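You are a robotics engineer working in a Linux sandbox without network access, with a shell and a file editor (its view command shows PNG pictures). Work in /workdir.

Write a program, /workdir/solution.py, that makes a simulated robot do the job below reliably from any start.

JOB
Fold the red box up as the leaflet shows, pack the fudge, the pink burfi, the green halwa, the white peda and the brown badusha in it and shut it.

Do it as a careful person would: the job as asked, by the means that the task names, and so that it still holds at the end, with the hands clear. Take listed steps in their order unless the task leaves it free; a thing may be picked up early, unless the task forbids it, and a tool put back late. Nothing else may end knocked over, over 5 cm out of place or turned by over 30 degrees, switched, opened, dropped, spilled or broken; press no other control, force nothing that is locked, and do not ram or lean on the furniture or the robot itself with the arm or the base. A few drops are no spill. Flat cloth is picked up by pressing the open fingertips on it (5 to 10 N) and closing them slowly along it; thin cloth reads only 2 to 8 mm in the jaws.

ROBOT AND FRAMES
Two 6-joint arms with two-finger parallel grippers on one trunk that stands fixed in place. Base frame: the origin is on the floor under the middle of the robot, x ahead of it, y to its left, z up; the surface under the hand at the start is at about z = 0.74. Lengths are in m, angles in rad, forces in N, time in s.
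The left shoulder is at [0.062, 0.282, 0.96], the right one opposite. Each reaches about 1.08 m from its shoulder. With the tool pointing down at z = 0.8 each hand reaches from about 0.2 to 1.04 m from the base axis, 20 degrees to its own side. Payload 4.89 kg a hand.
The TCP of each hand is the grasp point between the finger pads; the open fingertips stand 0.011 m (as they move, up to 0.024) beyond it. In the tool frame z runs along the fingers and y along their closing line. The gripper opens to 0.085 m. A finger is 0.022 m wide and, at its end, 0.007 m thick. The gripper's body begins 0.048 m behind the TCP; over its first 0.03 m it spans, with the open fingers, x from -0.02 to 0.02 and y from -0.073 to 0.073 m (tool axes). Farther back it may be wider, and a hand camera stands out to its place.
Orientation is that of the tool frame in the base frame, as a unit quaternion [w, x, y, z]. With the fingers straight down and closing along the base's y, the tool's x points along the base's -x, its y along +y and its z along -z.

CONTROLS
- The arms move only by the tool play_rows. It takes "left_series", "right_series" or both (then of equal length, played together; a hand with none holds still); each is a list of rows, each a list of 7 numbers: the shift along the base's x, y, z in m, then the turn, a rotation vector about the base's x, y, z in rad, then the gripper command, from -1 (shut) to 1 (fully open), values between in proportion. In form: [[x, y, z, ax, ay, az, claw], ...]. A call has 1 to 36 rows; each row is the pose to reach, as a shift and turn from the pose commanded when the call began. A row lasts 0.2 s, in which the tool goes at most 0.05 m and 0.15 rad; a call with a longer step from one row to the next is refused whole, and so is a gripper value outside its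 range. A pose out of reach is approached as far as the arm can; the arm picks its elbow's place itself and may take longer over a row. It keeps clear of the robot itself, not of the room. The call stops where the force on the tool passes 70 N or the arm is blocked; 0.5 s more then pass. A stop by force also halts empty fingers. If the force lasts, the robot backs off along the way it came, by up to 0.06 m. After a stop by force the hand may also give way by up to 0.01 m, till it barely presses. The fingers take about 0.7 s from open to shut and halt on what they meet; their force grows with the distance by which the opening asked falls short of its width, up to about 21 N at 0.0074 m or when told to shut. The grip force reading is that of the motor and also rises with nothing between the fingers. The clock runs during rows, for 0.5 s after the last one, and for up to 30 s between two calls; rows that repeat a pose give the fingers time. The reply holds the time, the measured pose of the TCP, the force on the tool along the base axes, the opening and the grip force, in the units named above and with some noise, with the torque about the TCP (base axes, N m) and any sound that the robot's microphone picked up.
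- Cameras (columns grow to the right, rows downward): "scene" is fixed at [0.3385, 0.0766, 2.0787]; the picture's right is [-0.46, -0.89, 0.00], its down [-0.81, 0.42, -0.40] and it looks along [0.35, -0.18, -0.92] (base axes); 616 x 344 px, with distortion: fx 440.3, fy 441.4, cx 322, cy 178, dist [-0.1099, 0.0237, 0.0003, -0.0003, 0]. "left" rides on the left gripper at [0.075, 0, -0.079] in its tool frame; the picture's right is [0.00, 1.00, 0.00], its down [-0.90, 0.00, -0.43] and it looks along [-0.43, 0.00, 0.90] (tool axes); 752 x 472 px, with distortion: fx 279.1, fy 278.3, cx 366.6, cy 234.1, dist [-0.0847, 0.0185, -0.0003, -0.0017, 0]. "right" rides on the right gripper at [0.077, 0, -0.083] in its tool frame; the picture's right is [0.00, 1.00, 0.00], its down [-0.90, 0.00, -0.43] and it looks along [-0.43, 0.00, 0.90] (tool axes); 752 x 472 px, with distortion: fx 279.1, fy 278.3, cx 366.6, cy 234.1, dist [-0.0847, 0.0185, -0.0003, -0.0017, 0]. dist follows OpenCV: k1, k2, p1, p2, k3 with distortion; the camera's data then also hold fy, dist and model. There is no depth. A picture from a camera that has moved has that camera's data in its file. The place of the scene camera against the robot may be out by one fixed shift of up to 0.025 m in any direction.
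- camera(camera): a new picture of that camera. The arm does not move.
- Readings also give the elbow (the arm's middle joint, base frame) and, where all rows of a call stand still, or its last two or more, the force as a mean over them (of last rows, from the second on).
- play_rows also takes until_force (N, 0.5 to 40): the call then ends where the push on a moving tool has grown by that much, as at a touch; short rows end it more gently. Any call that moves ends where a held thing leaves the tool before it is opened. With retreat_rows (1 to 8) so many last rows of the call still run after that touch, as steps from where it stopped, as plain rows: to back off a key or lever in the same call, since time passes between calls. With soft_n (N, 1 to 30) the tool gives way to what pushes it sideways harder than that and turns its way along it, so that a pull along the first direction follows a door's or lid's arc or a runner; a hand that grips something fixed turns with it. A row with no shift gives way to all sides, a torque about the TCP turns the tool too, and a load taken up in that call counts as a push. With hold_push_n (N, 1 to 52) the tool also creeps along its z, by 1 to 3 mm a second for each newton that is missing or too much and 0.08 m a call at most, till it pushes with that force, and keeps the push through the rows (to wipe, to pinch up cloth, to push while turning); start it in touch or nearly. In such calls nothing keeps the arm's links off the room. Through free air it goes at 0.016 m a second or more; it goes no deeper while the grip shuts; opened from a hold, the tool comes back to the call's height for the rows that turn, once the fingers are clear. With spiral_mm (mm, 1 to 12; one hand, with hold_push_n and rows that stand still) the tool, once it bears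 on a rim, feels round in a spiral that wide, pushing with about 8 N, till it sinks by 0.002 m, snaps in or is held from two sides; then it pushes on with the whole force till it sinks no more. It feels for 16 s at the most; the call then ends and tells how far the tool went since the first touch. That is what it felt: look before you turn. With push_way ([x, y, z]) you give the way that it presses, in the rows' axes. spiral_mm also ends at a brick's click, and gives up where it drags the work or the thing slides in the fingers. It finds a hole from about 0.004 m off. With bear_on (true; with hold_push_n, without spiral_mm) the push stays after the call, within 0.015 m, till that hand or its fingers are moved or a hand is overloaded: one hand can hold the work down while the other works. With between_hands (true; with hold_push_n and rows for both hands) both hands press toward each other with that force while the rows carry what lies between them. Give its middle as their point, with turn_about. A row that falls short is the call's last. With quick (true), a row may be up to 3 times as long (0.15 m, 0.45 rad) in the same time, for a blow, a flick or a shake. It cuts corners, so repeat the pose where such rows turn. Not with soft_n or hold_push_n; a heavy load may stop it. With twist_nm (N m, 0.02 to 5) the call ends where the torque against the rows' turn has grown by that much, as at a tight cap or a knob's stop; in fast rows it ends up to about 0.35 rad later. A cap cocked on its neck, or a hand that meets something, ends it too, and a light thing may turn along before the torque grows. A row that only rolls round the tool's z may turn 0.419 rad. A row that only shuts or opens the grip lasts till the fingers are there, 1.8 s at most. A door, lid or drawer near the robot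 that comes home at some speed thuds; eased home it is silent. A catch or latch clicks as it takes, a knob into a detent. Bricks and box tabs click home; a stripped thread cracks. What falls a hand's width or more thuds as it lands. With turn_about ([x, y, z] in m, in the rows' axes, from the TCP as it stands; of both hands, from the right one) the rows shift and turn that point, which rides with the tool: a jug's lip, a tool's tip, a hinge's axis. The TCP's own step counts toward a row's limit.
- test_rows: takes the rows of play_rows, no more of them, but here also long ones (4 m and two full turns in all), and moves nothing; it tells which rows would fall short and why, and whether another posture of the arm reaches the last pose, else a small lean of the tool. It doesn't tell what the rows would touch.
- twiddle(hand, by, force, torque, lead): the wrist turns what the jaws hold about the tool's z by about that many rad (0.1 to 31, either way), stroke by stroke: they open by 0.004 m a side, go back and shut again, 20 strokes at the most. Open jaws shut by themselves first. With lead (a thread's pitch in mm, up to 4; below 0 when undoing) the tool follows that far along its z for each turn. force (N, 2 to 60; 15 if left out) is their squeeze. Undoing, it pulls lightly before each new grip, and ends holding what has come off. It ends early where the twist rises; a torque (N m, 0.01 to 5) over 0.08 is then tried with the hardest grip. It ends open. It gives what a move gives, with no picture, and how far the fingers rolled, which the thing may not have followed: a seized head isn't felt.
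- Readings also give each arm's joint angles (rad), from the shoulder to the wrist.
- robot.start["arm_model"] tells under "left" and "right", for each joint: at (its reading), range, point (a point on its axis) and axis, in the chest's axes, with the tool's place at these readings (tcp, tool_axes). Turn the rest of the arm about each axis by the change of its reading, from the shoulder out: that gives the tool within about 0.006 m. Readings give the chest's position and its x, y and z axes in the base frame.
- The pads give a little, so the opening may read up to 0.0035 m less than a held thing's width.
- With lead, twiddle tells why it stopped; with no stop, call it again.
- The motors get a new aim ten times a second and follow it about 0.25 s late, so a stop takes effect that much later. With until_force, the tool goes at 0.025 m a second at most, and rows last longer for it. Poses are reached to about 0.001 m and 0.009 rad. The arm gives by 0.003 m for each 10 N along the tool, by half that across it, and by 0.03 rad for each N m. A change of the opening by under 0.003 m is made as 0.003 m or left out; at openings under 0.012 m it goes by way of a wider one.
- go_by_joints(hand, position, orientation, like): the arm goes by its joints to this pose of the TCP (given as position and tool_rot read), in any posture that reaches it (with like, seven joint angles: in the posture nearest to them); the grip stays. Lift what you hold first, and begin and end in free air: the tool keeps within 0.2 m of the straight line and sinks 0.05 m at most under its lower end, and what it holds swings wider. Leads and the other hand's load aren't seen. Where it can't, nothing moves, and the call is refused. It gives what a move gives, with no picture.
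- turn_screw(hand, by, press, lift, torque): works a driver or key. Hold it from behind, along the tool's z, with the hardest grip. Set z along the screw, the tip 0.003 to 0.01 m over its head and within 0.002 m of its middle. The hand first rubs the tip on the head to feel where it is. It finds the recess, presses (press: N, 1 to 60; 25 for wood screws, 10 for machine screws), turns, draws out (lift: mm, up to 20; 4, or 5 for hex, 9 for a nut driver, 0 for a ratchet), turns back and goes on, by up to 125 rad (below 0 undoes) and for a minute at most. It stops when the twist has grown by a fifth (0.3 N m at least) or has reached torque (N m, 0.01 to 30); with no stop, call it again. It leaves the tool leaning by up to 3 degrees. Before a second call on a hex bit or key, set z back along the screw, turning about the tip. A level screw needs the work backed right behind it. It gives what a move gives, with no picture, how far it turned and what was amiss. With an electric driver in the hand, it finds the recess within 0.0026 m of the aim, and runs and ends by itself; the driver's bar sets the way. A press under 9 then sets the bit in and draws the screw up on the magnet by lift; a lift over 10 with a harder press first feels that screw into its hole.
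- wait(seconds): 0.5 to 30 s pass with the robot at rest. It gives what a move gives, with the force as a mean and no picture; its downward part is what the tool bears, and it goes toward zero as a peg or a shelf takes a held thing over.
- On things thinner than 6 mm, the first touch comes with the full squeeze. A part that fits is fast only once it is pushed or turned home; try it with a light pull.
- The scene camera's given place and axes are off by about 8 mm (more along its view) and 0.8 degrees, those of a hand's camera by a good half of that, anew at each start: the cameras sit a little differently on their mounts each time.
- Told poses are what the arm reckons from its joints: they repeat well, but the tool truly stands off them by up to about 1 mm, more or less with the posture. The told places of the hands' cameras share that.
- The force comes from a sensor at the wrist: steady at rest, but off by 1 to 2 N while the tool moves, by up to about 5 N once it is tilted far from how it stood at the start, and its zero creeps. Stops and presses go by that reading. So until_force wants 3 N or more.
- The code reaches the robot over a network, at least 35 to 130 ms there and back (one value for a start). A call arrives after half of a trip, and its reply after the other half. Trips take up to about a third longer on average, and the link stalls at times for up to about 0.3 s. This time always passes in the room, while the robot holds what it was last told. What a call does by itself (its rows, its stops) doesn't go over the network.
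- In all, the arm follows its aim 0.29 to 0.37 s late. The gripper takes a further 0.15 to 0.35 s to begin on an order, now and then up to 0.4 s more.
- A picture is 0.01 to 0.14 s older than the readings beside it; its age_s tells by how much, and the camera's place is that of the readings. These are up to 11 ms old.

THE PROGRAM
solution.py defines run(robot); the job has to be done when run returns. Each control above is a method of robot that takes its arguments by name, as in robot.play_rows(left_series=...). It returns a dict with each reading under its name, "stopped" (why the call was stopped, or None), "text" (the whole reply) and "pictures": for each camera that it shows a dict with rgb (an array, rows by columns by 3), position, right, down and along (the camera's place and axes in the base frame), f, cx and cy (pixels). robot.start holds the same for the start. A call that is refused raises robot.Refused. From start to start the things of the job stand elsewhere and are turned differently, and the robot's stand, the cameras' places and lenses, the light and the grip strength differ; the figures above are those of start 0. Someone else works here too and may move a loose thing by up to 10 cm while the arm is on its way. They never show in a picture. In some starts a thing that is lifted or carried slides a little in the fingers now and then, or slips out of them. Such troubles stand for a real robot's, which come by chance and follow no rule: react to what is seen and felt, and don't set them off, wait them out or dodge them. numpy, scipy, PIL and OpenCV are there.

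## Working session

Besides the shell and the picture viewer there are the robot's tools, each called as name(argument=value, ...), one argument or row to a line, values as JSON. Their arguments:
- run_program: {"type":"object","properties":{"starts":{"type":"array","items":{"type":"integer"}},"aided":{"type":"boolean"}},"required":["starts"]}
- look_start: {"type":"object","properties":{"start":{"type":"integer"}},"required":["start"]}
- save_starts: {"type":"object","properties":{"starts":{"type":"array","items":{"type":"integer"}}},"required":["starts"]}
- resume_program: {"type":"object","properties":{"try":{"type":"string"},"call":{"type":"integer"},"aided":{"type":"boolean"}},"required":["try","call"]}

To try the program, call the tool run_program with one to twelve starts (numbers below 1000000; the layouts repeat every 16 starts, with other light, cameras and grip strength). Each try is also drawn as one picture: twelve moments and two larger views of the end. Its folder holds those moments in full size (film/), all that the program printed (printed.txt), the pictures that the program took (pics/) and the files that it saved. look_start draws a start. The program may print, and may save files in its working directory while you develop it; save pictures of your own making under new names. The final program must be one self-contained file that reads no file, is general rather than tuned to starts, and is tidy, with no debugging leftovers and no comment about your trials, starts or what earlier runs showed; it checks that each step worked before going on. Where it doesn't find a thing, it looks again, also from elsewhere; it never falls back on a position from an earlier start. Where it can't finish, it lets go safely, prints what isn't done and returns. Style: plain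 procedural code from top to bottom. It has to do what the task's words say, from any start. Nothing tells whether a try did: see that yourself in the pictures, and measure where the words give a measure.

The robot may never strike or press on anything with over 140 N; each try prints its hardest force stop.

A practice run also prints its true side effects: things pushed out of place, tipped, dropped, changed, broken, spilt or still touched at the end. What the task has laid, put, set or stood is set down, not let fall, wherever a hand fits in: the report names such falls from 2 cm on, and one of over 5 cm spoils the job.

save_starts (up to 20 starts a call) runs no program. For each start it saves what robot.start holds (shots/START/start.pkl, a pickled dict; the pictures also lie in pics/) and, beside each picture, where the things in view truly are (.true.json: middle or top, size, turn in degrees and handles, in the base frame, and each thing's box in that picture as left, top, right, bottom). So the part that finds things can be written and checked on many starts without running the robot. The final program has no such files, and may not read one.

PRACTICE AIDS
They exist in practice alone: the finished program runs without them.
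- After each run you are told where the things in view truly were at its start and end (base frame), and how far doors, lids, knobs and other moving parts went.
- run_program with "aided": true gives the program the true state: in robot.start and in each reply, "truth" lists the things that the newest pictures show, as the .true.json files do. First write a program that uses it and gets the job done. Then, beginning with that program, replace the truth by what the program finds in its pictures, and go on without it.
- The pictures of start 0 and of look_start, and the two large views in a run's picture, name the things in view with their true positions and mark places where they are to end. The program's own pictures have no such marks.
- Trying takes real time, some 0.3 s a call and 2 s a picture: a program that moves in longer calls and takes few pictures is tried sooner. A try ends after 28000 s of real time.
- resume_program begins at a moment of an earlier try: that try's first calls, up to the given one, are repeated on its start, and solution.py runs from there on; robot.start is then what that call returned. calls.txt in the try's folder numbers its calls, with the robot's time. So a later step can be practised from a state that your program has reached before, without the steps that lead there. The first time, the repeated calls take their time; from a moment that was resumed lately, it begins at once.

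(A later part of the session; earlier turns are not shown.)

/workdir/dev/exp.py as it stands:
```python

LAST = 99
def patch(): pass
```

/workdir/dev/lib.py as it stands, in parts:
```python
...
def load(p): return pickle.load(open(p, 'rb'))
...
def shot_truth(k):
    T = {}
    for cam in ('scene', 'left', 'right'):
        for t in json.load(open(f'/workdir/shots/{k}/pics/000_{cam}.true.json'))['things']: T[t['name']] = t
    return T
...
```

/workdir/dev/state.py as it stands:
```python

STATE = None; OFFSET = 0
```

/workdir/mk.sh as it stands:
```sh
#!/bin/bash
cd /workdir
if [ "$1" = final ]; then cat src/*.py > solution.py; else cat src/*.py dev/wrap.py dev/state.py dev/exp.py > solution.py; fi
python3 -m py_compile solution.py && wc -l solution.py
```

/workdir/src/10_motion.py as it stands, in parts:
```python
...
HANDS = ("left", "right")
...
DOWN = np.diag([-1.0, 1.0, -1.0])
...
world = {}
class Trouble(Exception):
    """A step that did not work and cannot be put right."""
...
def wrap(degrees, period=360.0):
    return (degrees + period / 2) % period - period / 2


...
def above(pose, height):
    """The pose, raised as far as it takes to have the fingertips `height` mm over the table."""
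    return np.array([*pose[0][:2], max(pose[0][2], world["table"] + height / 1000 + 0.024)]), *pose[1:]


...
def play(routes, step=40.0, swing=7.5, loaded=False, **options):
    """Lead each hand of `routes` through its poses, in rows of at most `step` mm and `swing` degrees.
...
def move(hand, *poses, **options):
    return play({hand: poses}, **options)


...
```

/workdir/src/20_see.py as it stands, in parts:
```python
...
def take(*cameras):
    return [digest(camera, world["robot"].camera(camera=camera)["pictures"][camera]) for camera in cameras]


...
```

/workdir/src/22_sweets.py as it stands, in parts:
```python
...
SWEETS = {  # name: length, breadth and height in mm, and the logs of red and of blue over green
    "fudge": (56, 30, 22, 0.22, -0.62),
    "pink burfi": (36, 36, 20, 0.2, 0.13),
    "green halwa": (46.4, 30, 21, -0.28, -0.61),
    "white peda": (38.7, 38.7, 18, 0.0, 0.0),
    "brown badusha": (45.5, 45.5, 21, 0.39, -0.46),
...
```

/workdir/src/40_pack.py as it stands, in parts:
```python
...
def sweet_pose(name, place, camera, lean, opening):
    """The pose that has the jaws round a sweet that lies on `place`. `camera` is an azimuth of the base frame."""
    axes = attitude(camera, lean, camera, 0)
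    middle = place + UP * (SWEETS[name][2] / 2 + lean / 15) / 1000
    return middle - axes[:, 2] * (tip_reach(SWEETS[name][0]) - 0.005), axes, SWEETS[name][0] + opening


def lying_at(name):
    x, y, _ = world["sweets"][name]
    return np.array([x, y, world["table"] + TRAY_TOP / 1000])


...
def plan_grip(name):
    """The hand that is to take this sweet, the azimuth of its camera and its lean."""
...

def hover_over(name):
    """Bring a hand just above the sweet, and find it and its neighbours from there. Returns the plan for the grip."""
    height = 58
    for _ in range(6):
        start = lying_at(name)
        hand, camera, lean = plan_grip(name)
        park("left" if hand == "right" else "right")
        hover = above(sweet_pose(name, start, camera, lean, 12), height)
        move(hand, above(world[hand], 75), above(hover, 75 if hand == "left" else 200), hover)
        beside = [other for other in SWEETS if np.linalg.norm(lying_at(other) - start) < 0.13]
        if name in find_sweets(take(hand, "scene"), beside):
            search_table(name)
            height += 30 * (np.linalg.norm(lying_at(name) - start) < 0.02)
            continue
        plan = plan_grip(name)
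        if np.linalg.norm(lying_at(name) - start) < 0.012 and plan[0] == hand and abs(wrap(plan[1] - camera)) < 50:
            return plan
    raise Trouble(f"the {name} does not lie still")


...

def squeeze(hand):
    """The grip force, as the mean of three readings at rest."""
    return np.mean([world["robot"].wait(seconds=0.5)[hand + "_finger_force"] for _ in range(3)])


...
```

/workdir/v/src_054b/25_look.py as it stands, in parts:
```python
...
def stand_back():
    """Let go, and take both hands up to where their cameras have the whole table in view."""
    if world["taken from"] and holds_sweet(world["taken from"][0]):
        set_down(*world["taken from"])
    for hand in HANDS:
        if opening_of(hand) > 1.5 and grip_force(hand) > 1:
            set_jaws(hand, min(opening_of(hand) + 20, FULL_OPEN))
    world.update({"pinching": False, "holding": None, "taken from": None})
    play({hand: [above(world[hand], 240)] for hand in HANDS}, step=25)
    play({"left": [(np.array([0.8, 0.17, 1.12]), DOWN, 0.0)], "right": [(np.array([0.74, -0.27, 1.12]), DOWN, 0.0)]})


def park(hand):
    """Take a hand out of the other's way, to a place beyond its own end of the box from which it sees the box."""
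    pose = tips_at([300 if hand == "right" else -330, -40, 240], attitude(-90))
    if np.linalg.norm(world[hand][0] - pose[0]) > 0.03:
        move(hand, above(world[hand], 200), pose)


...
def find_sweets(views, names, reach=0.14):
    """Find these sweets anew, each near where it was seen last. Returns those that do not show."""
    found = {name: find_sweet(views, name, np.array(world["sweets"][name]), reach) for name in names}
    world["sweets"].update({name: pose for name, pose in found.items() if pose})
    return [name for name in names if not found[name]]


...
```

```bash
cd /workdir && python3 - <<'E'
def sub(f, a, b):
    f = 'src/' + f; s = open(f).read(); assert s.count(a) == 1, (f, a, s.count(a)); open(f, 'w').write(s.replace(a, b))
s=open('src/40_pack.py').read()
a=s.index('def hover_over'); b=s.index('def squeeze')
s=s[:a]+'''def look_over_table(name):
    """Find the sweets anew from high above, and look from other places too while the named one does not show."""
    stand_back()
    views = take("left", "right", "scene")
    if name not in find_sweets(views, SWEETS) or not find_sweets(views, [name], 0.6):
        return
    for shift in ([0.06, -0.1, -0.06], [-0.16, 0.06, 0]):
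        play({hand: [(world[hand][0] + shift, DOWN, 0.0)] for hand in HANDS})
        if not find_sweets(take("left", "right", "scene"), [name], 0.6):
            return


def hover_over(name):
    """Bring a hand just above the sweet, and find the sweet from there. Returns the plan for the grip."""
    look_over_table(name)
    for height in (58, 58, 88, 88, 58, 58):
        start = lying_at(name)
        hand, camera, lean = plan_grip(name)
        park("left" if hand == "right" else "right")
        hover = above(sweet_pose(name, start, camera, lean, 12), height)
        move(hand, above(world[hand], 75), above(hover, 90 if hand == "left" else 200), hover)
        if find_sweets(take(hand, "scene"), [name]) or np.linalg.norm(lying_at(name) - start) > 0.03:
            look_over_table(name)
            continue
        plan = plan_grip(name)
        if np.linalg.norm(lying_at(name) - start) < 0.012 and plan[0] == hand and abs(wrap(plan[1] - camera)) < 50:
            return plan
    raise Trouble(f"the {name} is not to be found")


'''+s[b:]
open('src/40_pack.py','w').write(s)
sub('25_look.py','''"holding": None, "taken from": None})
    play({hand: [above''','''"holding": None, "taken from": None, "white": {}})
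    play({hand: [above''')
E
grep -n "robot.start\[\"pictures\"\]" -A3 src/25_look.py; python3 dev/dry.py 15
```

```text
The box is folded, packed and shut.
457 calls 2725 rows 4 checks tripped
```

```bash
cd /workdir; ./mk.sh
```

```text
1566 solution.py
```

run_program(
  starts=[32,33,34,36,44,47],
  aided=false,
)

```text
start 32: the program ran to its end; ended at 903 s after 584 calls; force stops 0; side effects: none; picture: runs/056_start32/film.png
truly, at the start (base frame, m): red box middle [0.729, -0.286, 0.741], turned 157.0 degrees; fudge middle [0.803, 0.066, 0.755], turned -79.0 degrees; red box inside top [0.729, -0.287, 0.743], turned 157.0 degrees; pink burfi middle [0.857, 0.08, 0.754], turned -86.0 degrees; green halwa middle [0.913, 0.082, 0.754], turned -80.0 degrees; white peda middle [0.968, 0.096, 0.753], turned -82.0 degrees; brown badusha middle [1.024, 0.098, 0.754], turned -82.0 degrees; red box right back ear middle [0.594, -0.344, 0.741], turned to 0.0 degrees (shut 90.0, open 0.0); red box right side middle [0.636, -0.245, 0.741], turned to -0.0 degrees (shut 90.0, open 0.0); red box right lid wing middle [0.561, -0.445, 0.741], turned to 0.0 degrees (shut 90.0, open 0.0); red box back wall middle [0.687, -0.384, 0.741], turned to -0.0 degrees (shut 90.0, open 0.0); red box right front ear middle [0.678, -0.147, 0.741], turned to -0.0 degrees (shut 90.0, open 0.0); red box lid middle [0.647, -0.478, 0.741], turned to -0.0 degrees (shut 90.0, open 0.0); red box front wall middle [0.772, -0.187, 0.741], turned to -0.0 degrees (shut 90.0, open 0.0); steel sweet tray middle [0.914, 0.085, 0.745], turned -82.0 degrees; red box lid flap middle [0.609, -0.568, 0.741], turned to 0.0 degrees (shut 90.0, open 0.0)
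truly, at the end (base frame, m): red box middle [0.736, -0.111, 0.741], turned 180.0 degrees; fudge middle [0.803, 0.064, 0.755], turned -80.0 degrees; red box inside top [0.736, -0.113, 0.743], turned 180.0 degrees; pink burfi middle [0.857, 0.08, 0.754], turned -86.0 degrees; green halwa middle [0.913, 0.082, 0.754], turned -80.0 degrees; white peda middle [0.968, 0.096, 0.753], turned -82.0 degrees; brown badusha middle [1.024, 0.098, 0.754], turned -82.0 degrees; red box lid flap middle [0.734, -0.364, 0.875], turned to 51.7 degrees (shut 90.0, open 0.0); red box left lid wing middle [0.806, -0.291, 0.831], turned to 90.2 degrees (shut 90.0, open 0.0); red box right lid wing middle [0.662, -0.29, 0.831], turned to 89.6 degrees (shut 90.0, open 0.0); red box lid middle [0.734, -0.299, 0.812], turned to -1.1 degrees (shut 90.0, open 0.0); red box left back ear middle [0.783, -0.189, 0.767], turned to 91.0 degrees (shut 90.0, open 0.0); red box right back ear middle [0.687, -0.188, 0.767], turned to 91.3 degrees (shut 90.0, open 0.0); red box back wall middle [0.735, -0.214, 0.756], turned to 34.3 degrees (shut 90.0, open 0.0); red box wall top middle [0.736, -0.032, 0.793], turned to 90.1 degrees (shut 90.0, open 0.0); red box left side middle [0.813, -0.111, 0.767], turned to 89.4 degrees (shut 90.0, open 0.0)
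truly, parts that move: red box right back ear turns from 90 (shut) to 0 (open) degrees: 0 at the start, -26.6 to 172 on the way, 91.3 at the end; red box right side turns from 90 (shut) to 0 (open) degrees: -0 at the start, -0 to 147.2 on the way, 89.8 at the end; red box right lid wing turns from 90 (shut) to 0 (open) degrees: 0 at the start, 0 to 172 on the way, 89.6 at the end; red box back wall turns from 90 (shut) to 0 (open) degrees: -0 at the start, -0.8 to 34.3 on the way, 34.3 at the end; red box right front ear turns from 90 (shut) to 0 (open) degrees: -0 at the start, -26.6 to 154.4 on the way, 89.6 at the end; red box lid turns from 90 (shut) to 0 (open) degrees: -0 at the start, -2.2 to 16.2 on the way, -1.1 at the end; red box front wall turns from 90 (shut) to 0 (open) degrees: -0 at the start, -0.1 to 90.7 on the way, 89.4 at the end; red box lid flap turns from 90 (shut) to 0 (open) degrees: 0 at the start, 0 to 99.2 on the way, 51.7 at the end
Stopped, since the fingers have missed the fudge. Not done: packing the fudge, packing the pink burfi, packing the green halwa, packing the white peda, packing the brown badusha, shutting the lid.

start 33: the program ran to its end; ended at 950 s after 618 calls; force stops 0; side effects: none; picture: runs/056_start33/film.png
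truly, at the start (base frame, m): red box middle [0.839, -0.295, 0.741], turned -170.0 degrees; fudge middle [1.007, -0.049, 0.755], turned 81.0 degrees; red box inside top [0.839, -0.297, 0.743], turned -170.0 degrees; pink burfi middle [0.951, -0.044, 0.754], turned 74.0 degrees; green halwa middle [0.898, -0.026, 0.754], turned 80.0 degrees; white peda middle [0.842, -0.021, 0.753], turned 78.0 degrees; brown badusha middle [0.788, -0.004, 0.754], turned 78.0 degrees; red box right front ear middle [0.72, -0.206, 0.741], turned to -0.0 degrees (shut 90.0, open 0.0); red box right side middle [0.738, -0.312, 0.741], turned to -0.0 degrees (shut 90.0, open 0.0); red box right back ear middle [0.756, -0.417, 0.741], turned to 0.0 degrees (shut 90.0, open 0.0); red box front wall middle [0.821, -0.189, 0.741], turned to -0.0 degrees (shut 90.0, open 0.0); red box wall top middle [0.816, -0.161, 0.741], turned to -0.0 degrees (shut 90.0, open 0.0); red box inner wall middle [0.811, -0.133, 0.741], turned to 0.0 degrees (shut 90.0, open 0.0); red box back wall middle [0.856, -0.401, 0.741], turned to -0.0 degrees (shut 90.0, open 0.0); red box right lid wing middle [0.784, -0.52, 0.741], turned to 0.0 degrees (shut 90.0, open 0.0)
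truly, at the end (base frame, m): red box inside top [0.717, -0.182, 0.743], turned 170.0 degrees; red box lid middle [0.716, -0.188, 0.79], turned to 94.3 degrees (shut 90.0, open 0.0); red box back wall middle [0.703, -0.262, 0.767], turned to 87.6 degrees (shut 90.0, open 0.0); red box left lid wing middle [0.788, -0.197, 0.77], turned to 89.4 degrees (shut 90.0, open 0.0); red box right back ear middle [0.657, -0.25, 0.767], turned to 89.4 degrees (shut 90.0, open 0.0); red box left side middle [0.793, -0.193, 0.767], turned to 89.6 degrees (shut 90.0, open 0.0); red box wall top middle [0.73, -0.103, 0.792], turned to 91.9 degrees (shut 90.0, open 0.0); red box right lid wing middle [0.645, -0.173, 0.77], turned to 89.2 degrees (shut 90.0, open 0.0); red box right side middle [0.642, -0.168, 0.767], turned to 89.6 degrees (shut 90.0, open 0.0); red box lid flap middle [0.729, -0.111, 0.766], turned to 85.5 degrees (shut 90.0, open 0.0); red box inner wall middle [0.729, -0.107, 0.767], turned to 87.3 degrees (shut 90.0, open 0.0); red box front wall middle [0.731, -0.1, 0.767], turned to 89.4 degrees (shut 90.0, open 0.0); steel sweet tray middle [0.896, -0.029, 0.745], turned 78.0 degrees
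truly, parts that move: red box right front ear turns from 90 (shut) to 0 (open) degrees: -0 at the start, -27.7 to 153.3 on the way, 89.6 at the end; red box right side turns from 90 (shut) to 0 (open) degrees: -0 at the start, -0 to 147.6 on the way, 89.6 at the end; red box right back ear turns from 90 (shut) to 0 (open) degrees: 0 at the start, -27.7 to 172 on the way, 89.4 at the end; red box front wall turns from 90 (shut) to 0 (open) degrees: -0 at the start, -0.2 to 90.7 on the way, 89.4 at the end; red box wall top turns from 90 (shut) to 0 (open) degrees: -0 at the start, -0.1 to 93.3 on the way, 91.9 at the end; red box inner wall turns from 90 (shut) to 0 (open) degrees: 0 at the start, 0 to 135.8 on the way, 87.3 at the end; red box back wall turns from 90 (shut) to 0 (open) degrees: -0 at the start, -0.6 to 90.5 on the way, 87.6 at the end; red box right lid wing turns from 90 (shut) to 0 (open) degrees: 0 at the start, -0.1 to 172 on the way, 89.2 at the end
The box is folded, packed and shut.

start 34: the program ran to its end; ended at 874 s after 551 calls; force stops 0; side effects: none; picture: runs/056_start34/film.png
truly, at the start (base frame, m): red box middle [0.685, -0.332, 0.741], turned 175.0 degrees; fudge middle [0.712, -0.034, 0.755], turned -43.0 degrees; red box inside top [0.685, -0.333, 0.743], turned 175.0 degrees; pink burfi middle [0.748, 0.009, 0.754], turned -50.0 degrees; green halwa middle [0.793, 0.043, 0.754], turned -44.0 degrees; white peda middle [0.829, 0.086, 0.753], turned -46.0 degrees; brown badusha middle [0.874, 0.121, 0.754], turned -46.0 degrees; red box back wall middle [0.676, -0.439, 0.741], turned to -0.0 degrees (shut 90.0, open 0.0); red box left side middle [0.787, -0.34, 0.741], turned to -0.0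 degrees (shut 90.0, open 0.0); red box right side middle [0.583, -0.324, 0.741], turned to -0.0 degrees (shut 90.0, open 0.0); red box left back ear middle [0.778, -0.446, 0.741], turned to 0.0 degrees (shut 90.0, open 0.0); red box right back ear middle [0.575, -0.43, 0.741], turned to 0.0 degrees (shut 90.0, open 0.0); red box front wall middle [0.693, -0.225, 0.741], turned to -0.0 degrees (shut 90.0, open 0.0); steel sweet tray middle [0.791, 0.046, 0.745], turned -46.0 degrees; red box left front ear middle [0.795, -0.233, 0.741], turned to -0.0 degrees (shut 90.0, open 0.0); red box wall top middle [0.696, -0.196, 0.741], turned to -0.0 degrees (shut 90.0, open 0.0)
truly, at the end (base frame, m): red box inside top [0.686, -0.196, 0.743], turned 175.0 degrees; red box lid middle [0.686, -0.202, 0.791], turned to 93.8 degrees (shut 90.0, open 0.0); red box left lid wing middle [0.758, -0.205, 0.771], turned to 89.0 degrees (shut 90.0, open 0.0); red box back wall middle [0.679, -0.277, 0.767], turned to 87.6 degrees (shut 90.0, open 0.0); red box left side middle [0.763, -0.201, 0.767], turned to 89.8 degrees (shut 90.0, open 0.0); red box wall top middle [0.693, -0.116, 0.793], turned to 85.2 degrees (shut 90.0, open 0.0); red box right lid wing middle [0.614, -0.193, 0.771], turned to 88.7 degrees (shut 90.0, open 0.0); red box lid flap middle [0.693, -0.125, 0.768], turned to 85.9 degrees (shut 90.0, open 0.0); red box right side middle [0.61, -0.188, 0.767], turned to 89.5 degrees (shut 90.0, open 0.0); red box inner wall middle [0.693, -0.12, 0.768], turned to 93.9 degrees (shut 90.0, open 0.0); red box front wall middle [0.694, -0.113, 0.767], turned to 89.5 degrees (shut 90.0, open 0.0); steel sweet tray middle [0.791, 0.046, 0.745], turned -46.0 degrees
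truly, parts that move: red box back wall turns from 90 (shut) to 0 (open) degrees: -0 at the start, -0.7 to 90.5 on the way, 87.6 at the end; red box left side turns from 90 (shut) to 0 (open) degrees: -0 at the start, -0 to 145.9 on the way, 89.8 at the end; red box right side turns from 90 (shut) to 0 (open) degrees: -0 at the start, -0 to 147.7 on the way, 89.5 at the end; red box left back ear turns from 90 (shut) to 0 (open) degrees: 0 at the start, -23 to 172 on the way, 91.1 at the end; red box right back ear turns from 90 (shut) to 0 (open) degrees: 0 at the start, -27.9 to 172 on the way, 89.5 at the end; red box front wall turns from 90 (shut) to 0 (open) degrees: -0 at the start, -0.1 to 90.7 on the way, 89.5 at the end; red box left front ear turns from 90 (shut) to 0 (open) degrees: -0 at the start, -23 to 154.2 on the way, 89.6 at the end; red box wall top turns from 90 (shut) to 0 (open) degrees: -0 at the start, -0.1 to 86.5 on the way, 85.2 at the end
The box is folded, packed and shut.

start 36: the program ran to its end; ended at 923 s after 598 calls; force stops 0; side effects: none; picture: runs/056_start36/film.png
truly, at the start (base frame, m): red box middle [0.741, -0.166, 0.741], turned 162.0 degrees; fudge middle [0.838, 0.23, 0.755], turned -127.0 degrees; red box inside top [0.741, -0.168, 0.743], turned 162.0 degrees; pink burfi middle [0.885, 0.198, 0.754], turned -134.0 degrees; green halwa middle [0.924, 0.158, 0.754], turned -128.0 degrees; white peda middle [0.97, 0.126, 0.753], turned -130.0 degrees; brown badusha middle [1.009, 0.085, 0.754], turned -130.0 degrees; red box right back ear middle [0.612, -0.237, 0.741], turned to 0.0 degrees (shut 90.0, open 0.0); red box right lid wing middle [0.59, -0.341, 0.741], turned to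 0.0 degrees (shut 90.0, open 0.0); red box back wall middle [0.709, -0.268, 0.741], turned to -0.0 degrees (shut 90.0, open 0.0); red box right side middle [0.644, -0.135, 0.741], turned to -0.0 degrees (shut 90.0, open 0.0); red box lid middle [0.678, -0.366, 0.741], turned to 0.0 degrees (shut 90.0, open 0.0); red box left back ear middle [0.806, -0.299, 0.741], turned to 0.0 degrees (shut 90.0, open 0.0); red box lid flap middle [0.649, -0.458, 0.741], turned to 0.0 degrees (shut 90.0, open 0.0); red box right front ear middle [0.676, -0.033, 0.741], turned to -0.0 degrees (shut 90.0, open 0.0); red box left lid wing middle [0.764, -0.396, 0.741], turned to 0.0 degrees (shut 90.0, open 0.0)
truly, at the end (base frame, m): red box inside top [0.726, -0.047, 0.743], turned 177.0 degrees; red box wall top middle [0.73, 0.034, 0.792], turned to 91.8 degrees (shut 90.0, open 0.0); red box back wall middle [0.721, -0.127, 0.767], turned to 87.6 degrees (shut 90.0, open 0.0); red box front wall middle [0.73, 0.037, 0.767], turned to 89.4 degrees (shut 90.0, open 0.0); red box inner wall middle [0.73, 0.03, 0.767], turned to 87.4 degrees (shut 90.0, open 0.0); red box lid flap middle [0.73, 0.025, 0.766], turned to 85.4 degrees (shut 90.0, open 0.0); red box lid middle [0.725, -0.052, 0.79], turned to 94.3 degrees (shut 90.0, open 0.0); steel sweet tray middle [0.926, 0.159, 0.745], turned -130.0 degrees; red box left lid wing middle [0.798, -0.053, 0.77], turned to 89.1 degrees (shut 90.0, open 0.0); red box left side middle [0.802, -0.049, 0.767], turned to 89.6 degrees (shut 90.0, open 0.0); red box right lid wing middle [0.653, -0.045, 0.77], turned to 89.0 degrees (shut 90.0, open 0.0); red box right side middle [0.649, -0.041, 0.767], turned to 89.6 degrees (shut 90.0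, open 0.0)
truly, parts that move: red box right back ear turns from 90 (shut) to 0 (open) degrees: 0 at the start, -26.9 to 172 on the way, 89.4 at the end; red box right lid wing turns from 90 (shut) to 0 (open) degrees: 0 at the start, 0 to 172 on the way, 89 at the end; red box back wall turns from 90 (shut) to 0 (open) degrees: -0 at the start, -0.9 to 90.5 on the way, 87.6 at the end; red box right side turns from 90 (shut) to 0 (open) degrees: -0 at the start, -0 to 147.3 on the way, 89.6 at the end; red box lid turns from 90 (shut) to 0 (open) degrees: 0 at the start, -2 to 94.3 on the way, 94.3 at the end; red box left back ear turns from 90 (shut) to 0 (open) degrees: 0 at the start, -22.5 to 172 on the way, 90.7 at the end; red box lid flap turns from 90 (shut) to 0 (open) degrees: 0 at the start, 0 to 107.2 on the way, 85.4 at the end; red box right front ear turns from 90 (shut) to 0 (open) degrees: -0 at the start, -26.9 to 155.3 on the way, 89.6 at the end
The box is folded, packed and shut.

start 44: the program ran to its end; ended at 1077 s after 676 calls; force stops 0; side effects: none; picture: runs/056_start44/film.png
truly, at the start (base frame, m): red box middle [0.823, -0.153, 0.741], turned -160.0 degrees; fudge middle [0.887, 0.328, 0.755], turned 151.0 degrees; red box inside top [0.823, -0.154, 0.743], turned -160.0 degrees; pink burfi middle [0.863, 0.277, 0.754], turned 144.0 degrees; green halwa middle [0.829, 0.233, 0.754], turned 150.0 degrees; white peda middle [0.804, 0.182, 0.753], turned 148.0 degrees; brown badusha middle [0.77, 0.137, 0.754], turned 148.0 degrees; red box right front ear middle [0.69, -0.087, 0.741], turned to -0.0 degrees (shut 90.0, open 0.0); red box right side middle [0.727, -0.188, 0.741], turned to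 -0.0 degrees (shut 90.0, open 0.0); steel sweet tray middle [0.831, 0.23, 0.745], turned 148.0 degrees; red box front wall middle [0.786, -0.052, 0.741], turned to -0.0 degrees (shut 90.0, open 0.0); red box wall top middle [0.776, -0.025, 0.741], turned to -0.0 degrees (shut 90.0, open 0.0); red box right back ear middle [0.764, -0.288, 0.741], turned to 0.0 degrees (shut 90.0, open 0.0); red box inner wall middle [0.766, 0.002, 0.741], turned to 0.0 degrees (shut 90.0, open 0.0)
truly, at the end (base frame, m): red box middle [0.8, -0.046, 0.741], turned -178.0 degrees; red box inside top [0.8, -0.047, 0.743], turned -178.0 degrees; red box wall top middle [0.798, 0.033, 0.792], turned to 91.8 degrees (shut 90.0, open 0.0); red box front wall middle [0.798, 0.036, 0.767], turned to 89.4 degrees (shut 90.0, open 0.0); red box inner wall middle [0.798, 0.029, 0.767], turned to 87.4 degrees (shut 90.0, open 0.0); red box right back ear middle [0.754, -0.125, 0.767], turned to 89.4 degrees (shut 90.0, open 0.0); red box lid flap middle [0.798, 0.024, 0.766], turned to 85.4 degrees (shut 90.0, open 0.0); steel sweet tray middle [0.831, 0.23, 0.745], turned 148.0 degrees; red box back wall middle [0.803, -0.128, 0.767], turned to 87.6 degrees (shut 90.0, open 0.0); red box lid middle [0.801, -0.053, 0.79], turned to 94.3 degrees (shut 90.0, open 0.0); red box right lid wing middle [0.728, -0.052, 0.77], turned to 89.1 degrees (shut 90.0, open 0.0); red box right side middle [0.724, -0.048, 0.767], turned to 89.6 degrees (shut 90.0, open 0.0); red box left lid wing middle [0.873, -0.048, 0.77], turned to 89.2 degrees (shut 90.0, open 0.0); red box left side middle [0.877, -0.044, 0.767], turned to 89.7 degrees (shut 90.0, open 0.0)
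truly, parts that move: red box right front ear turns from 90 (shut) to 0 (open) degrees: -0 at the start, -27.9 to 155.9 on the way, 89.6 at the end; red box right side turns from 90 (shut) to 0 (open) degrees: -0 at the start, -0 to 147.5 on the way, 89.6 at the end; red box front wall turns from 90 (shut) to 0 (open) degrees: -0 at the start, -0.1 to 90.7 on the way, 89.4 at the end; red box wall top turns from 90 (shut) to 0 (open) degrees: -0 at the start, -0.1 to 93.2 on the way, 91.8 at the end; red box right back ear turns from 90 (shut) to 0 (open) degrees: 0 at the start, -27.9 to 172 on the way, 89.4 at the end; red box inner wall turns from 90 (shut) to 0 (open) degrees: 0 at the start, 0 to 139.2 on the way, 87.4 at the end; red box back wall turns from 90 (shut) to 0 (open) degrees: -0 at the start, -0.8 to 90.5 on the way, 87.6 at the end; red box right lid wing turns from 90 (shut) to 0 (open) degrees: 0 at the start, 0 to 172 on the way, 89.1 at the end
The box is folded, packed and shut.

start 47: the program ran to its end; ended at 937 s after 592 calls; force stops 0; side effects: none; picture: runs/056_start47/film.png
truly, at the start (base frame, m): red box middle [0.743, -0.096, 0.741], turned -160.0 degrees; fudge middle [0.869, 0.125, 0.755], turned -11.0 degrees; red box inside top [0.744, -0.098, 0.743], turned -160.0 degrees; pink burfi middle [0.877, 0.181, 0.754], turned -18.0 degrees; green halwa middle [0.897, 0.234, 0.754], turned -12.0 degrees; white peda middle [0.905, 0.289, 0.753], turned -14.0 degrees; brown badusha middle [0.925, 0.342, 0.754], turned -14.0 degrees; red box right side middle [0.647, -0.131, 0.741], turned to -0.0 degrees (shut 90.0, open 0.0); red box right front ear middle [0.611, -0.03, 0.741], turned to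 -0.0 degrees (shut 90.0, open 0.0); red box right back ear middle [0.684, -0.232, 0.741], turned to 0.0 degrees (shut 90.0, open 0.0); red box front wall middle [0.707, 0.004, 0.741], turned to -0.0 degrees (shut 90.0, open 0.0); red box wall top middle [0.697, 0.032, 0.741], turned to -0.0 degrees (shut 90.0, open 0.0); red box inner wall middle [0.687, 0.058, 0.741], turned to 0.0 degrees (shut 90.0, open 0.0); red box back wall middle [0.78, -0.197, 0.741], turned to -0.0 degrees (shut 90.0, open 0.0); red box right lid wing middle [0.73, -0.328, 0.741], turned to 0.0 degrees (shut 90.0, open 0.0); steel sweet tray middle [0.894, 0.235, 0.745], turned -14.0 degrees
truly, at the end (base frame, m): red box inside top [0.735, -0.047, 0.743], turned -174.0 degrees; red box wall top middle [0.728, 0.033, 0.793], turned to 88.5 degrees (shut 90.0, open 0.0); red box back wall middle [0.743, -0.128, 0.767], turned to 87.6 degrees (shut 90.0, open 0.0); red box front wall middle [0.727, 0.036, 0.767], turned to 89.4 degrees (shut 90.0, open 0.0); red box inner wall middle [0.728, 0.029, 0.767], turned to 90.7 degrees (shut 90.0, open 0.0); red box lid flap middle [0.728, 0.024, 0.767], turned to 85.7 degrees (shut 90.0, open 0.0); steel sweet tray middle [0.894, 0.235, 0.745], turned -14.0 degrees; red box lid middle [0.736, -0.053, 0.79], turned to 94.1 degrees (shut 90.0, open 0.0); red box left lid wing middle [0.808, -0.043, 0.77], turned to 89.0 degrees (shut 90.0, open 0.0); red box left side middle [0.812, -0.038, 0.767], turned to 89.5 degrees (shut 90.0, open 0.0); red box right lid wing middle [0.664, -0.057, 0.77], turned to 89.4 degrees (shut 90.0, open 0.0); red box right side middle [0.659, -0.053, 0.767], turned to 90.3 degrees (shut 90.0, open 0.0)
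truly, parts that move: red box right side turns from 90 (shut) to 0 (open) degrees: -0 at the start, -0 to 147.5 on the way, 90.3 at the end; red box right front ear turns from 90 (shut) to 0 (open) degrees: -0 at the start, -27.5 to 154.2 on the way, 89.6 at the end; red box right back ear turns from 90 (shut) to 0 (open) degrees: 0 at the start, -27.5 to 172 on the way, 89.5 at the end; red box front wall turns from 90 (shut) to 0 (open) degrees: -0 at the start, -0.2 to 90.7 on the way, 89.4 at the end; red box wall top turns from 90 (shut) to 0 (open) degrees: -0 at the start, -0.1 to 89.9 on the way, 88.5 at the end; red box inner wall turns from 90 (shut) to 0 (open) degrees: 0 at the start, 0 to 137.2 on the way, 90.7 at the end; red box back wall turns from 90 (shut) to 0 (open) degrees: -0 at the start, -0.5 to 90.5 on the way, 87.6 at the end; red box right lid wing turns from 90 (shut) to 0 (open) degrees: 0 at the start, 0 to 172 on the way, 89.4 at the end
The box is folded, packed and shut.
```

```bash
cd /workdir; ./lg s 056 140; n=$(grep -n "^STEP 18" runs/056_start32/log.txt | cut -d: -f1); ./lg 056_start32 $n | head -30; grep SQ runs/056_start32/log.txt | tr -d '\n' | sed 's/  SQ//g'; echo;  for d in runs/05[56]_*; do sed -n '/^STEP 18/,/^STEP 19/p' $d/log.txt | grep SQ | head -8 | tr -d '\n' | sed 's/  SQ//g'; echo; done
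```

```text
== /workdir/runs/056_start32
205 t352 set_jaws<click_front l(-79.2 -3.9 13.3) F(-0.1 1.1 0.6) w40.0 g0.1 heard: click, click
  !! TROUBLE the fingers have missed the fudge
  !! TROUBLE the fingers have missed the fudge
  !! TROUBLE the fingers have missed the fudge
  !! FAILED the fingers have missed the fudge
  !! TROUBLE the fingers have missed the fudge
Stopped, since the fingers have missed the fudge. Not done: packing the fudge, packing the pink burfi, packing the green halwa, packing the white peda, packing the brown badusha, shutting the lid.
== /workdir/runs/056_start33
254 t391 set_jaws<click_front l(-78.5 -4.3 13.6) F(0.6 0.7 -0.6) w40.0 g0.1 heard: click, click
The box is folded, packed and shut.
== /workdir/runs/056_start34
203 t330 set_jaws<click_front l(-78.6 -4.5 13.3) F(-0.7 0.5 -0.1) w40.0 g0.0 heard: click, click
401 t652 stand_back<stand_back l(53.2 -1.7 184.3) F(-0.3 1.0 -1.3) w42.9 g0.1 r(299.7 -40.8 240.0) F(1.2 0.4 -0.1) left hand out of reach, a
The box is folded, packed and shut.
== /workdir/runs/056_start36
233 t364 set_jaws<click_front l(-78.2 -4.8 13.5) F(0.1 0.3 0.1) w39.9 g0.1 heard: click, click
The box is folded, packed and shut.
== /workdir/runs/056_start44
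  !! TROUBLE the far side did not come up
  !! TROUBLE the far side did not come up
  !! TROUBLE the far side did not come up
309 t502 set_jaws<click_front l(-78.9 -4.8 13.8) F(-0.1 0.1 0.4) w40.0 g0.1 heard: click, click
511 t843 stand_back<stand_back l(51.4 -2.0 183.5) F(0.1 0.2 0.2) w42.9 g0.0 r(297.0 -41.0 240.8) F(-1.1 -0.7 0.0) left hand out of reach, ap
The box is folded, packed and shut.
== /workdir/runs/056_start47
233 t368 set_jaws<click_front l(-78.6 -5.1 13.4) F(-1.0 -0.4 -0.3) w40.3 g0.1 heard: click, click
The box is folded, packed and shut.
STEP 18 pack_sweet fudge call 323 cpu 33
324 t580 stand_back<stand_back l(-78.2 -1.5 241.0) F(0.1 0.5 -0.2) r(301.3 -37.9 239.6) F(0.6 0.5 0.9) 
325 t583 stand_back<stand_back l(-279.8 62.4 355.8) F(-0.2 0.2 0.1) r(159.1 6.1 355.6) F(1.3 -0.1 0.7) 
  SWEET 
329 t588 park<hover_over r(300.8 -40.8 239.7) F(0.8 0.3 1.3) 
330 t592 hover_over<pack_sweet l(-177.1 62.6 65.4) F(-0.1 0.2 0.6) w68.0 g0.1 
  SWEET 
333 t594 pack_sweet<persist l(-177.2 63.7 65.2) F(-0.1 0.3 0.6) w68.0 g0.1 
334 t596 pack_sweet<persist l(-177.3 63.7 12.7) F(-0.1 0.1 0.5) w68.0 g0.0 
335 t598 set_jaws<grip_lightly l(-177.3 63.6 11.2) F(-0.0 0.3 0.6) w61.9 g0.0 
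336 t599 set_jaws<grip_lightly l(-177.4 63.7 10.3) F(0.1 0.4 0.7) w57.2 g0.0 
  SQ 56.9>57.2/0.1
340 t604 set_jaws<grip_lightly l(-177.4 63.7 11.1) F(0.2 0.2 0.8) w61.2 g0.1 
341 t605 set_jaws<grip_lightly l(-177.4 63.7 10.0) F(-0.1 0.3 0.8) w56.0 g0.1 
  SQ 56.1>56.0/0.0
345 t610 set_jaws<grip_lightly l(-177.4 63.6 10.8) F(0.1 0.2 0.6) w59.9 g0.0 
346 t612 set_jaws<grip_lightly l(-177.3 63.8 9.6) F(-0.0 0.4 0.8) w55.3 g0.0 STOP 1 (left hand): the held thing left the tool; the commanded pose is now the measured one
  SQ 54.9>55.3/0.1
350 t616 set_jaws<grip_lightly l(-177.3 63.9 10.9) F(0.1 0.2 0.7) w61.2 g0.0 
351 t618 set_jaws<grip_lightly l(-177.3 63.9 9.7) F(-0.1 0.1 0.9) w55.3 g0.1 
  SQ 54.9>55.3/0.0
355 t622 set_jaws<grip_lightly l(-177.3 63.9 10.9) F(-0.1 0.4 0.8) w61.2 g0.1 
356 t623 set_jaws<grip_lightly l(-177.3 63.9 9.7) F(-0.1 0.4 0.9) w55.3 g0.1 
  SQ 54.9>55.3/0.1
360 t628 set_jaws<grip_lightly l(-177.3 63.9 10.9) F(0.1 0.3 0.9) w61.2 g0.1 
361 t629 set_jaws<grip_lightly l(-177.3 63.9 9.7) F(-0.0 0.2 0.9) w55.3 g0.0 
  SQ 54.9>55.3/0.1
365 t634 set_jaws<grip_lightly l(-177.3 63.9 11.0) F(0.2 0.4 0.8) w61.9 g0.0 
366 t636 set_jaws<grip_lightly l(-177.3 63.9 9.7) F(-0.2 0.3 0.9) w55.3 g0.1 
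  SQ 54.9>55.3/0.0
 56.9>57.2/0.1 56.1>56.0/0.0 54.9>55.3/0.1 54.9>55.3/0.0 54.9>55.3/0.1 54.9>55.3/0.1 54.9>55.3/0.0 54.9>55.3/0.0 54.9>55.3/0.0 54.9>55.3/0.0 56.9>56.9/0.1 55.8>55.6/0.1 54.9>54.7/0.1 54.9>54.7/0.1 54.9>54.7/0.1 54.9>54.7/0.1 54.9>54.7/0.1 54.9>54.7/0.1 54.9>54.7/0.1 54.9>54.7/0.0 56.9>56.9/0.0 55.8>55.6/0.1 54.9>54.7/0.1 54.9>54.7/0.1 54.9>54.7/0.1 54.9>54.7/0.0 54.9>54.7/0.0 54.9>54.7/0.1 54.9>54.7/0.1 54.9>54.7/0.2 56.9>56.9/0.1 55.8>55.6/0.0 54.9>54.7/0.1 54.9>54.7/0.1 54.9>54.7/0.0 54.9>54.7/0.1 54.9>54.7/0.0 54.9>54.7/0.1 54.9>54.7/0.1 54.9>54.7/0.0
 56.9>56.8/0.1 55.7>56.0/0.5 55.1>55.3/0.9 55.1>55.3/1.1
 56.9>57.7/0.1 56.6>56.4/0.1 55.3>56.1/0.4 55.2>56.1/0.5 55.2>55.5/0.9 55.2>55.5/1.0
 56.9>56.7/0.1 55.6>56.1/0.2 55.1>55.2/1.0 55.1>55.2/0.6
 56.9>57.3/0.0 56.2>56.1/0.1 55.0>55.5/0.6 55.0>55.5/0.9
 56.9>57.6/0.1 56.5>56.4/0.1 55.3>55.6/1.0 54.9>56.0/0.6 54.9>56.0/0.9
 56.9>57.2/0.1 56.1>56.0/0.1 54.9>55.5/1.2 54.9>55.5/0.7
 56.9>57.2/0.1 56.1>56.0/0.0 54.9>55.3/0.1 54.9>55.3/0.0 54.9>55.3/0.1 54.9>55.3/0.1 54.9>55.3/0.0 54.9>55.3/0.0
 56.9>57.1/0.0 56.0>56.3/0.0 55.2>55.7/0.9 55.2>55.7/0.6
 56.9>57.0/0.0 55.9>55.9/0.4 55.0>55.1/1.0 55.0>55.1/1.0
 56.9>57.6/0.1 56.5>56.4/0.0 55.3>55.6/0.8 54.9>55.3/1.4 54.9>55.3/1.2
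 56.9>57.0/0.1 55.9>56.0/0.8 55.2>56.0/0.4 55.1>55.0/1.2 55.1>55.0/0.6
 56.9>56.7/0.0 55.6>55.9/0.3 54.9>55.6/1.1 54.9>55.6/1.1
```

```bash
cd /workdir && python3 - <<'E'
exec(open('/workdir/dev/lib.py').read())
import os
for k in sorted(map(int,os.listdir('shots'))):
    T=shot_truth(k); print(k,[T[n]['size'] for n in SWEETS if n in T])
ims=[np.asarray(load('runs/056_start32/c%03d.pkl'%n)['pic']['rgb'])[120:360,230:520,::-1] for n in (331,)+tuple(int(f[-7:-4]) for f in sorted(glob.glob('runs/056_start32/c*.pkl')) if int(f[-7:-4])>340 and load(f)['by'][1]=='hover_over' and load(f)['pic']['rgb'].shape[1]>700)]
cv2.imwrite('v/a.png',cv2.resize(np.hstack(ims),None,fx=1.4,fy=1.4))
E
sed -n '/^STEP 18/,/^STEP 19/p' runs/046_start16/log.txt | cut -c1-140 | head -24; grep -h "left the tool" runs/05[3-6]*/log.txt | grep grip_lightly | cut -c1-110
```

```text
0 [[0.056, 0.03, 0.022], [0.036, 0.036, 0.02], [0.046, 0.03, 0.021], [0.039, 0.039, 0.018], [0.046, 0.046, 0.021]]
1 [[0.056, 0.03, 0.022], [0.036, 0.036, 0.02], [0.046, 0.03, 0.021], [0.039, 0.039, 0.018], [0.046, 0.046, 0.021]]
2 [[0.056, 0.03, 0.022], [0.036, 0.036, 0.02], [0.046, 0.03, 0.021], [0.039, 0.039, 0.018], [0.046, 0.046, 0.021]]
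3 [[0.056, 0.03, 0.022], [0.036, 0.036, 0.02], [0.046, 0.03, 0.021], [0.039, 0.039, 0.018], [0.046, 0.046, 0.021]]
4 [[0.056, 0.03, 0.022], [0.036, 0.036, 0.02], [0.046, 0.03, 0.021], [0.039, 0.039, 0.018], [0.046, 0.046, 0.021]]
5 [[0.056, 0.03, 0.022], [0.036, 0.036, 0.02], [0.046, 0.03, 0.021], [0.039, 0.039, 0.018], [0.046, 0.046, 0.021]]
6 [[0.056, 0.03, 0.022], [0.036, 0.036, 0.02], [0.046, 0.03, 0.021], [0.039, 0.039, 0.018], [0.046, 0.046, 0.021]]
7 [[0.056, 0.03, 0.022], [0.036, 0.036, 0.02], [0.046, 0.03, 0.021], [0.039, 0.039, 0.018], [0.046, 0.046, 0.021]]
8 [[0.056, 0.03, 0.022], [0.036, 0.036, 0.02], [0.046, 0.03, 0.021], [0.039, 0.039, 0.018], [0.046, 0.046, 0.021]]
9 [[0.056, 0.03, 0.022], [0.036, 0.036, 0.02], [0.046, 0.03, 0.021], [0.039, 0.039, 0.018], [0.046, 0.046, 0.021]]
10 [[0.056, 0.03, 0.022], [0.036, 0.036, 0.02], [0.046, 0.03, 0.021], [0.039, 0.039, 0.018], [0.046, 0.046, 0.021]]
11 [[0.056, 0.03, 0.022], [0.036, 0.036, 0.02], [0.046, 0.03, 0.021], [0.039, 0.039, 0.018], [0.046, 0.046, 0.021]]
12 [[0.056, 0.03, 0.022], [0.036, 0.036, 0.02], [0.046, 0.03, 0.021], [0.039, 0.039, 0.018], [0.046, 0.046, 0.021]]
13 [[0.056, 0.03, 0.022], [0.036, 0.036, 0.02], [0.046, 0.03, 0.021], [0.039, 0.039, 0.018], [0.046, 0.046, 0.021]]
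14 [[0.056, 0.03, 0.022], [0.036, 0.036, 0.02], [0.046, 0.03, 0.021], [0.039, 0.039, 0.018], [0.046, 0.046, 0.021]]
15 [[0.056, 0.03, 0.022], [0.036, 0.036, 0.02], [0.046, 0.03, 0.021], [0.039, 0.039, 0.018], [0.046, 0.046, 0.021]]
STEP 18 pack_sweet fudge call 323 cpu 29
324 t549 hover_over<pack_sweet l(-179.1 60.5 65.8) F(-1.3 -1.2 -0.9) w68.8 g0.0 
  SWEET fudge err(-0.5 -1.5 y1) at(-176 60 15 t0) 
327 t551 pack_sweet<persist l(-173.3 58.6 66.2) F(-1.3 -0.1 -1.6) w68.8 g0.0 
328 t554 pack_sweet<persist l(-173.5 58.7 13.5) F(-1.2 -0.5 -0.9) w68.8 g0.0 
329 t555 set_jaws<grip_lightly l(-173.4 58.8 11.0) F(-1.1 -0.4 -0.7) w59.6 g0.1 
330 t556 set_jaws<grip_lightly l(-173.4 58.8 10.3) F(-1.0 -0.3 -0.4) w55.2 g0.9 
331 t557 set_jaws<grip_lightly l(-173.5 58.8 11.1) F(-1.0 -0.5 -0.9) w59.1 g0.1 
332 t558 set_jaws<grip_lightly l(-173.5 58.8 10.4) F(-1.1 -0.3 -0.5) w54.7 g2.0 
333 t562 pack_sweet<persist l(1.5 -2.2 74.2) F(-1.7 -0.3 -2.1) w54.7 g1.7 LBE=90 
335 t0 take<look CAM right BW=33 
  LOOK n430 s0.019 err(-0.1 0.3 y-0.3) 
337 t564 set_down<pack_sweet l(0.8 -2.3 35.0) F(-0.9 -0.3 -1.3) w54.7 g1.5 box=(-0 0 1 y-0 t0) 
338 t568 set_down<pack_sweet l(1.1 -1.8 11.2) F(-0.9 -0.4 -1.8) w54.7 g1.9 
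339 t570 set_jaws<set_down l(1.1 -1.8 12.8) F(-0.9 -0.6 -1.6) w62.8 g0.1 
340 t571 set_down<pack_sweet l(1.2 -1.9 81.8) F(-1.3 -0.9 -1.5) w62.8 g0.1 
  SWEET fudge err(1.5 -1.0 y0) at(1 -1 14 t0) 
STEP 19 pack_sweet pink burfi call 343 cpu 30
102 t145 set_jaws<grip_lightly l(-379.3 75.7 11.3) F(-0.4 -0.1 1.5) w60.8 g0.1 STOP 1 (left hand): the held th
262 t361 set_jaws<grip_lightly l(-380.3 76.9 10.1) F(-0.1 -0.6 0.9) w57.6 g0.2 STOP 1 (left hand): the held th
346 t612 set_jaws<grip_lightly l(-177.3 63.8 9.6) F(-0.0 0.4 0.8) w55.3 g0.0 STOP 1 (left hand): the held thin
```

View /workdir/v/a.png

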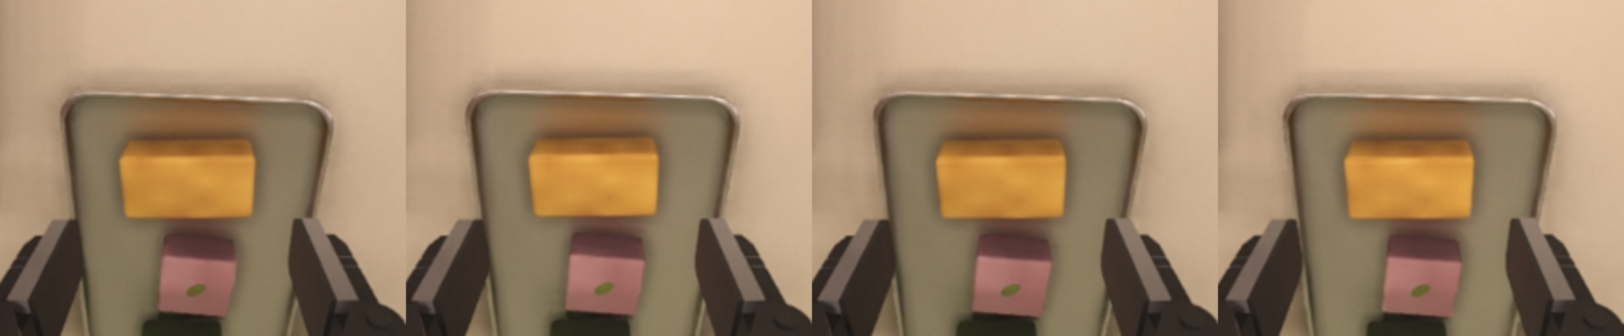

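```bash
cd /workdir && ls runs | sed -n '/047/,/054/p'; for r in 047 048 049 050 051 052; do for d in runs/${r}_*; do echo "== $d"; ls $d | grep -v -E "pkl" | tr '\n' ' '; echo; head -c 1500 $d/printed.txt; done; done; sed -n '335,352p' runs/056_start32/calls.txt | grep play
```

```text
047_start19
048_start19
049_start19
050_start19
051_start19
052_start3
052_start6
052_start8
053_start19
053_start8
054_start19
== runs/047_start19
calls.txt film film.png log.txt pics printed.txt solution.py 
== runs/048_start19
calls.txt film film.png log.txt pics printed.txt solution.py 
== runs/049_start19
calls.txt film film.png log.txt pics printed.txt solution.py 
== runs/050_start19
D.npy calls.txt film film.png log.txt pics printed.txt solution.py 
== runs/051_start19
calls.txt film film.png log.txt pics printed.txt solution.py 
== runs/052_start3
calls.txt film film.png log.txt pics printed.txt solution.py 
== runs/052_start6
calls.txt film film.png log.txt pics printed.txt solution.py 
== runs/052_start8
calls.txt film film.png log.txt pics printed.txt solution.py 
335 597.8 s play_rows
336 599.2 s play_rows
340 603.7 s play_rows
341 605.0 s play_rows
345 609.7 s play_rows
346 611.6 s play_rows
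350 616.1 s play_rows
351 617.5 s play_rows
```

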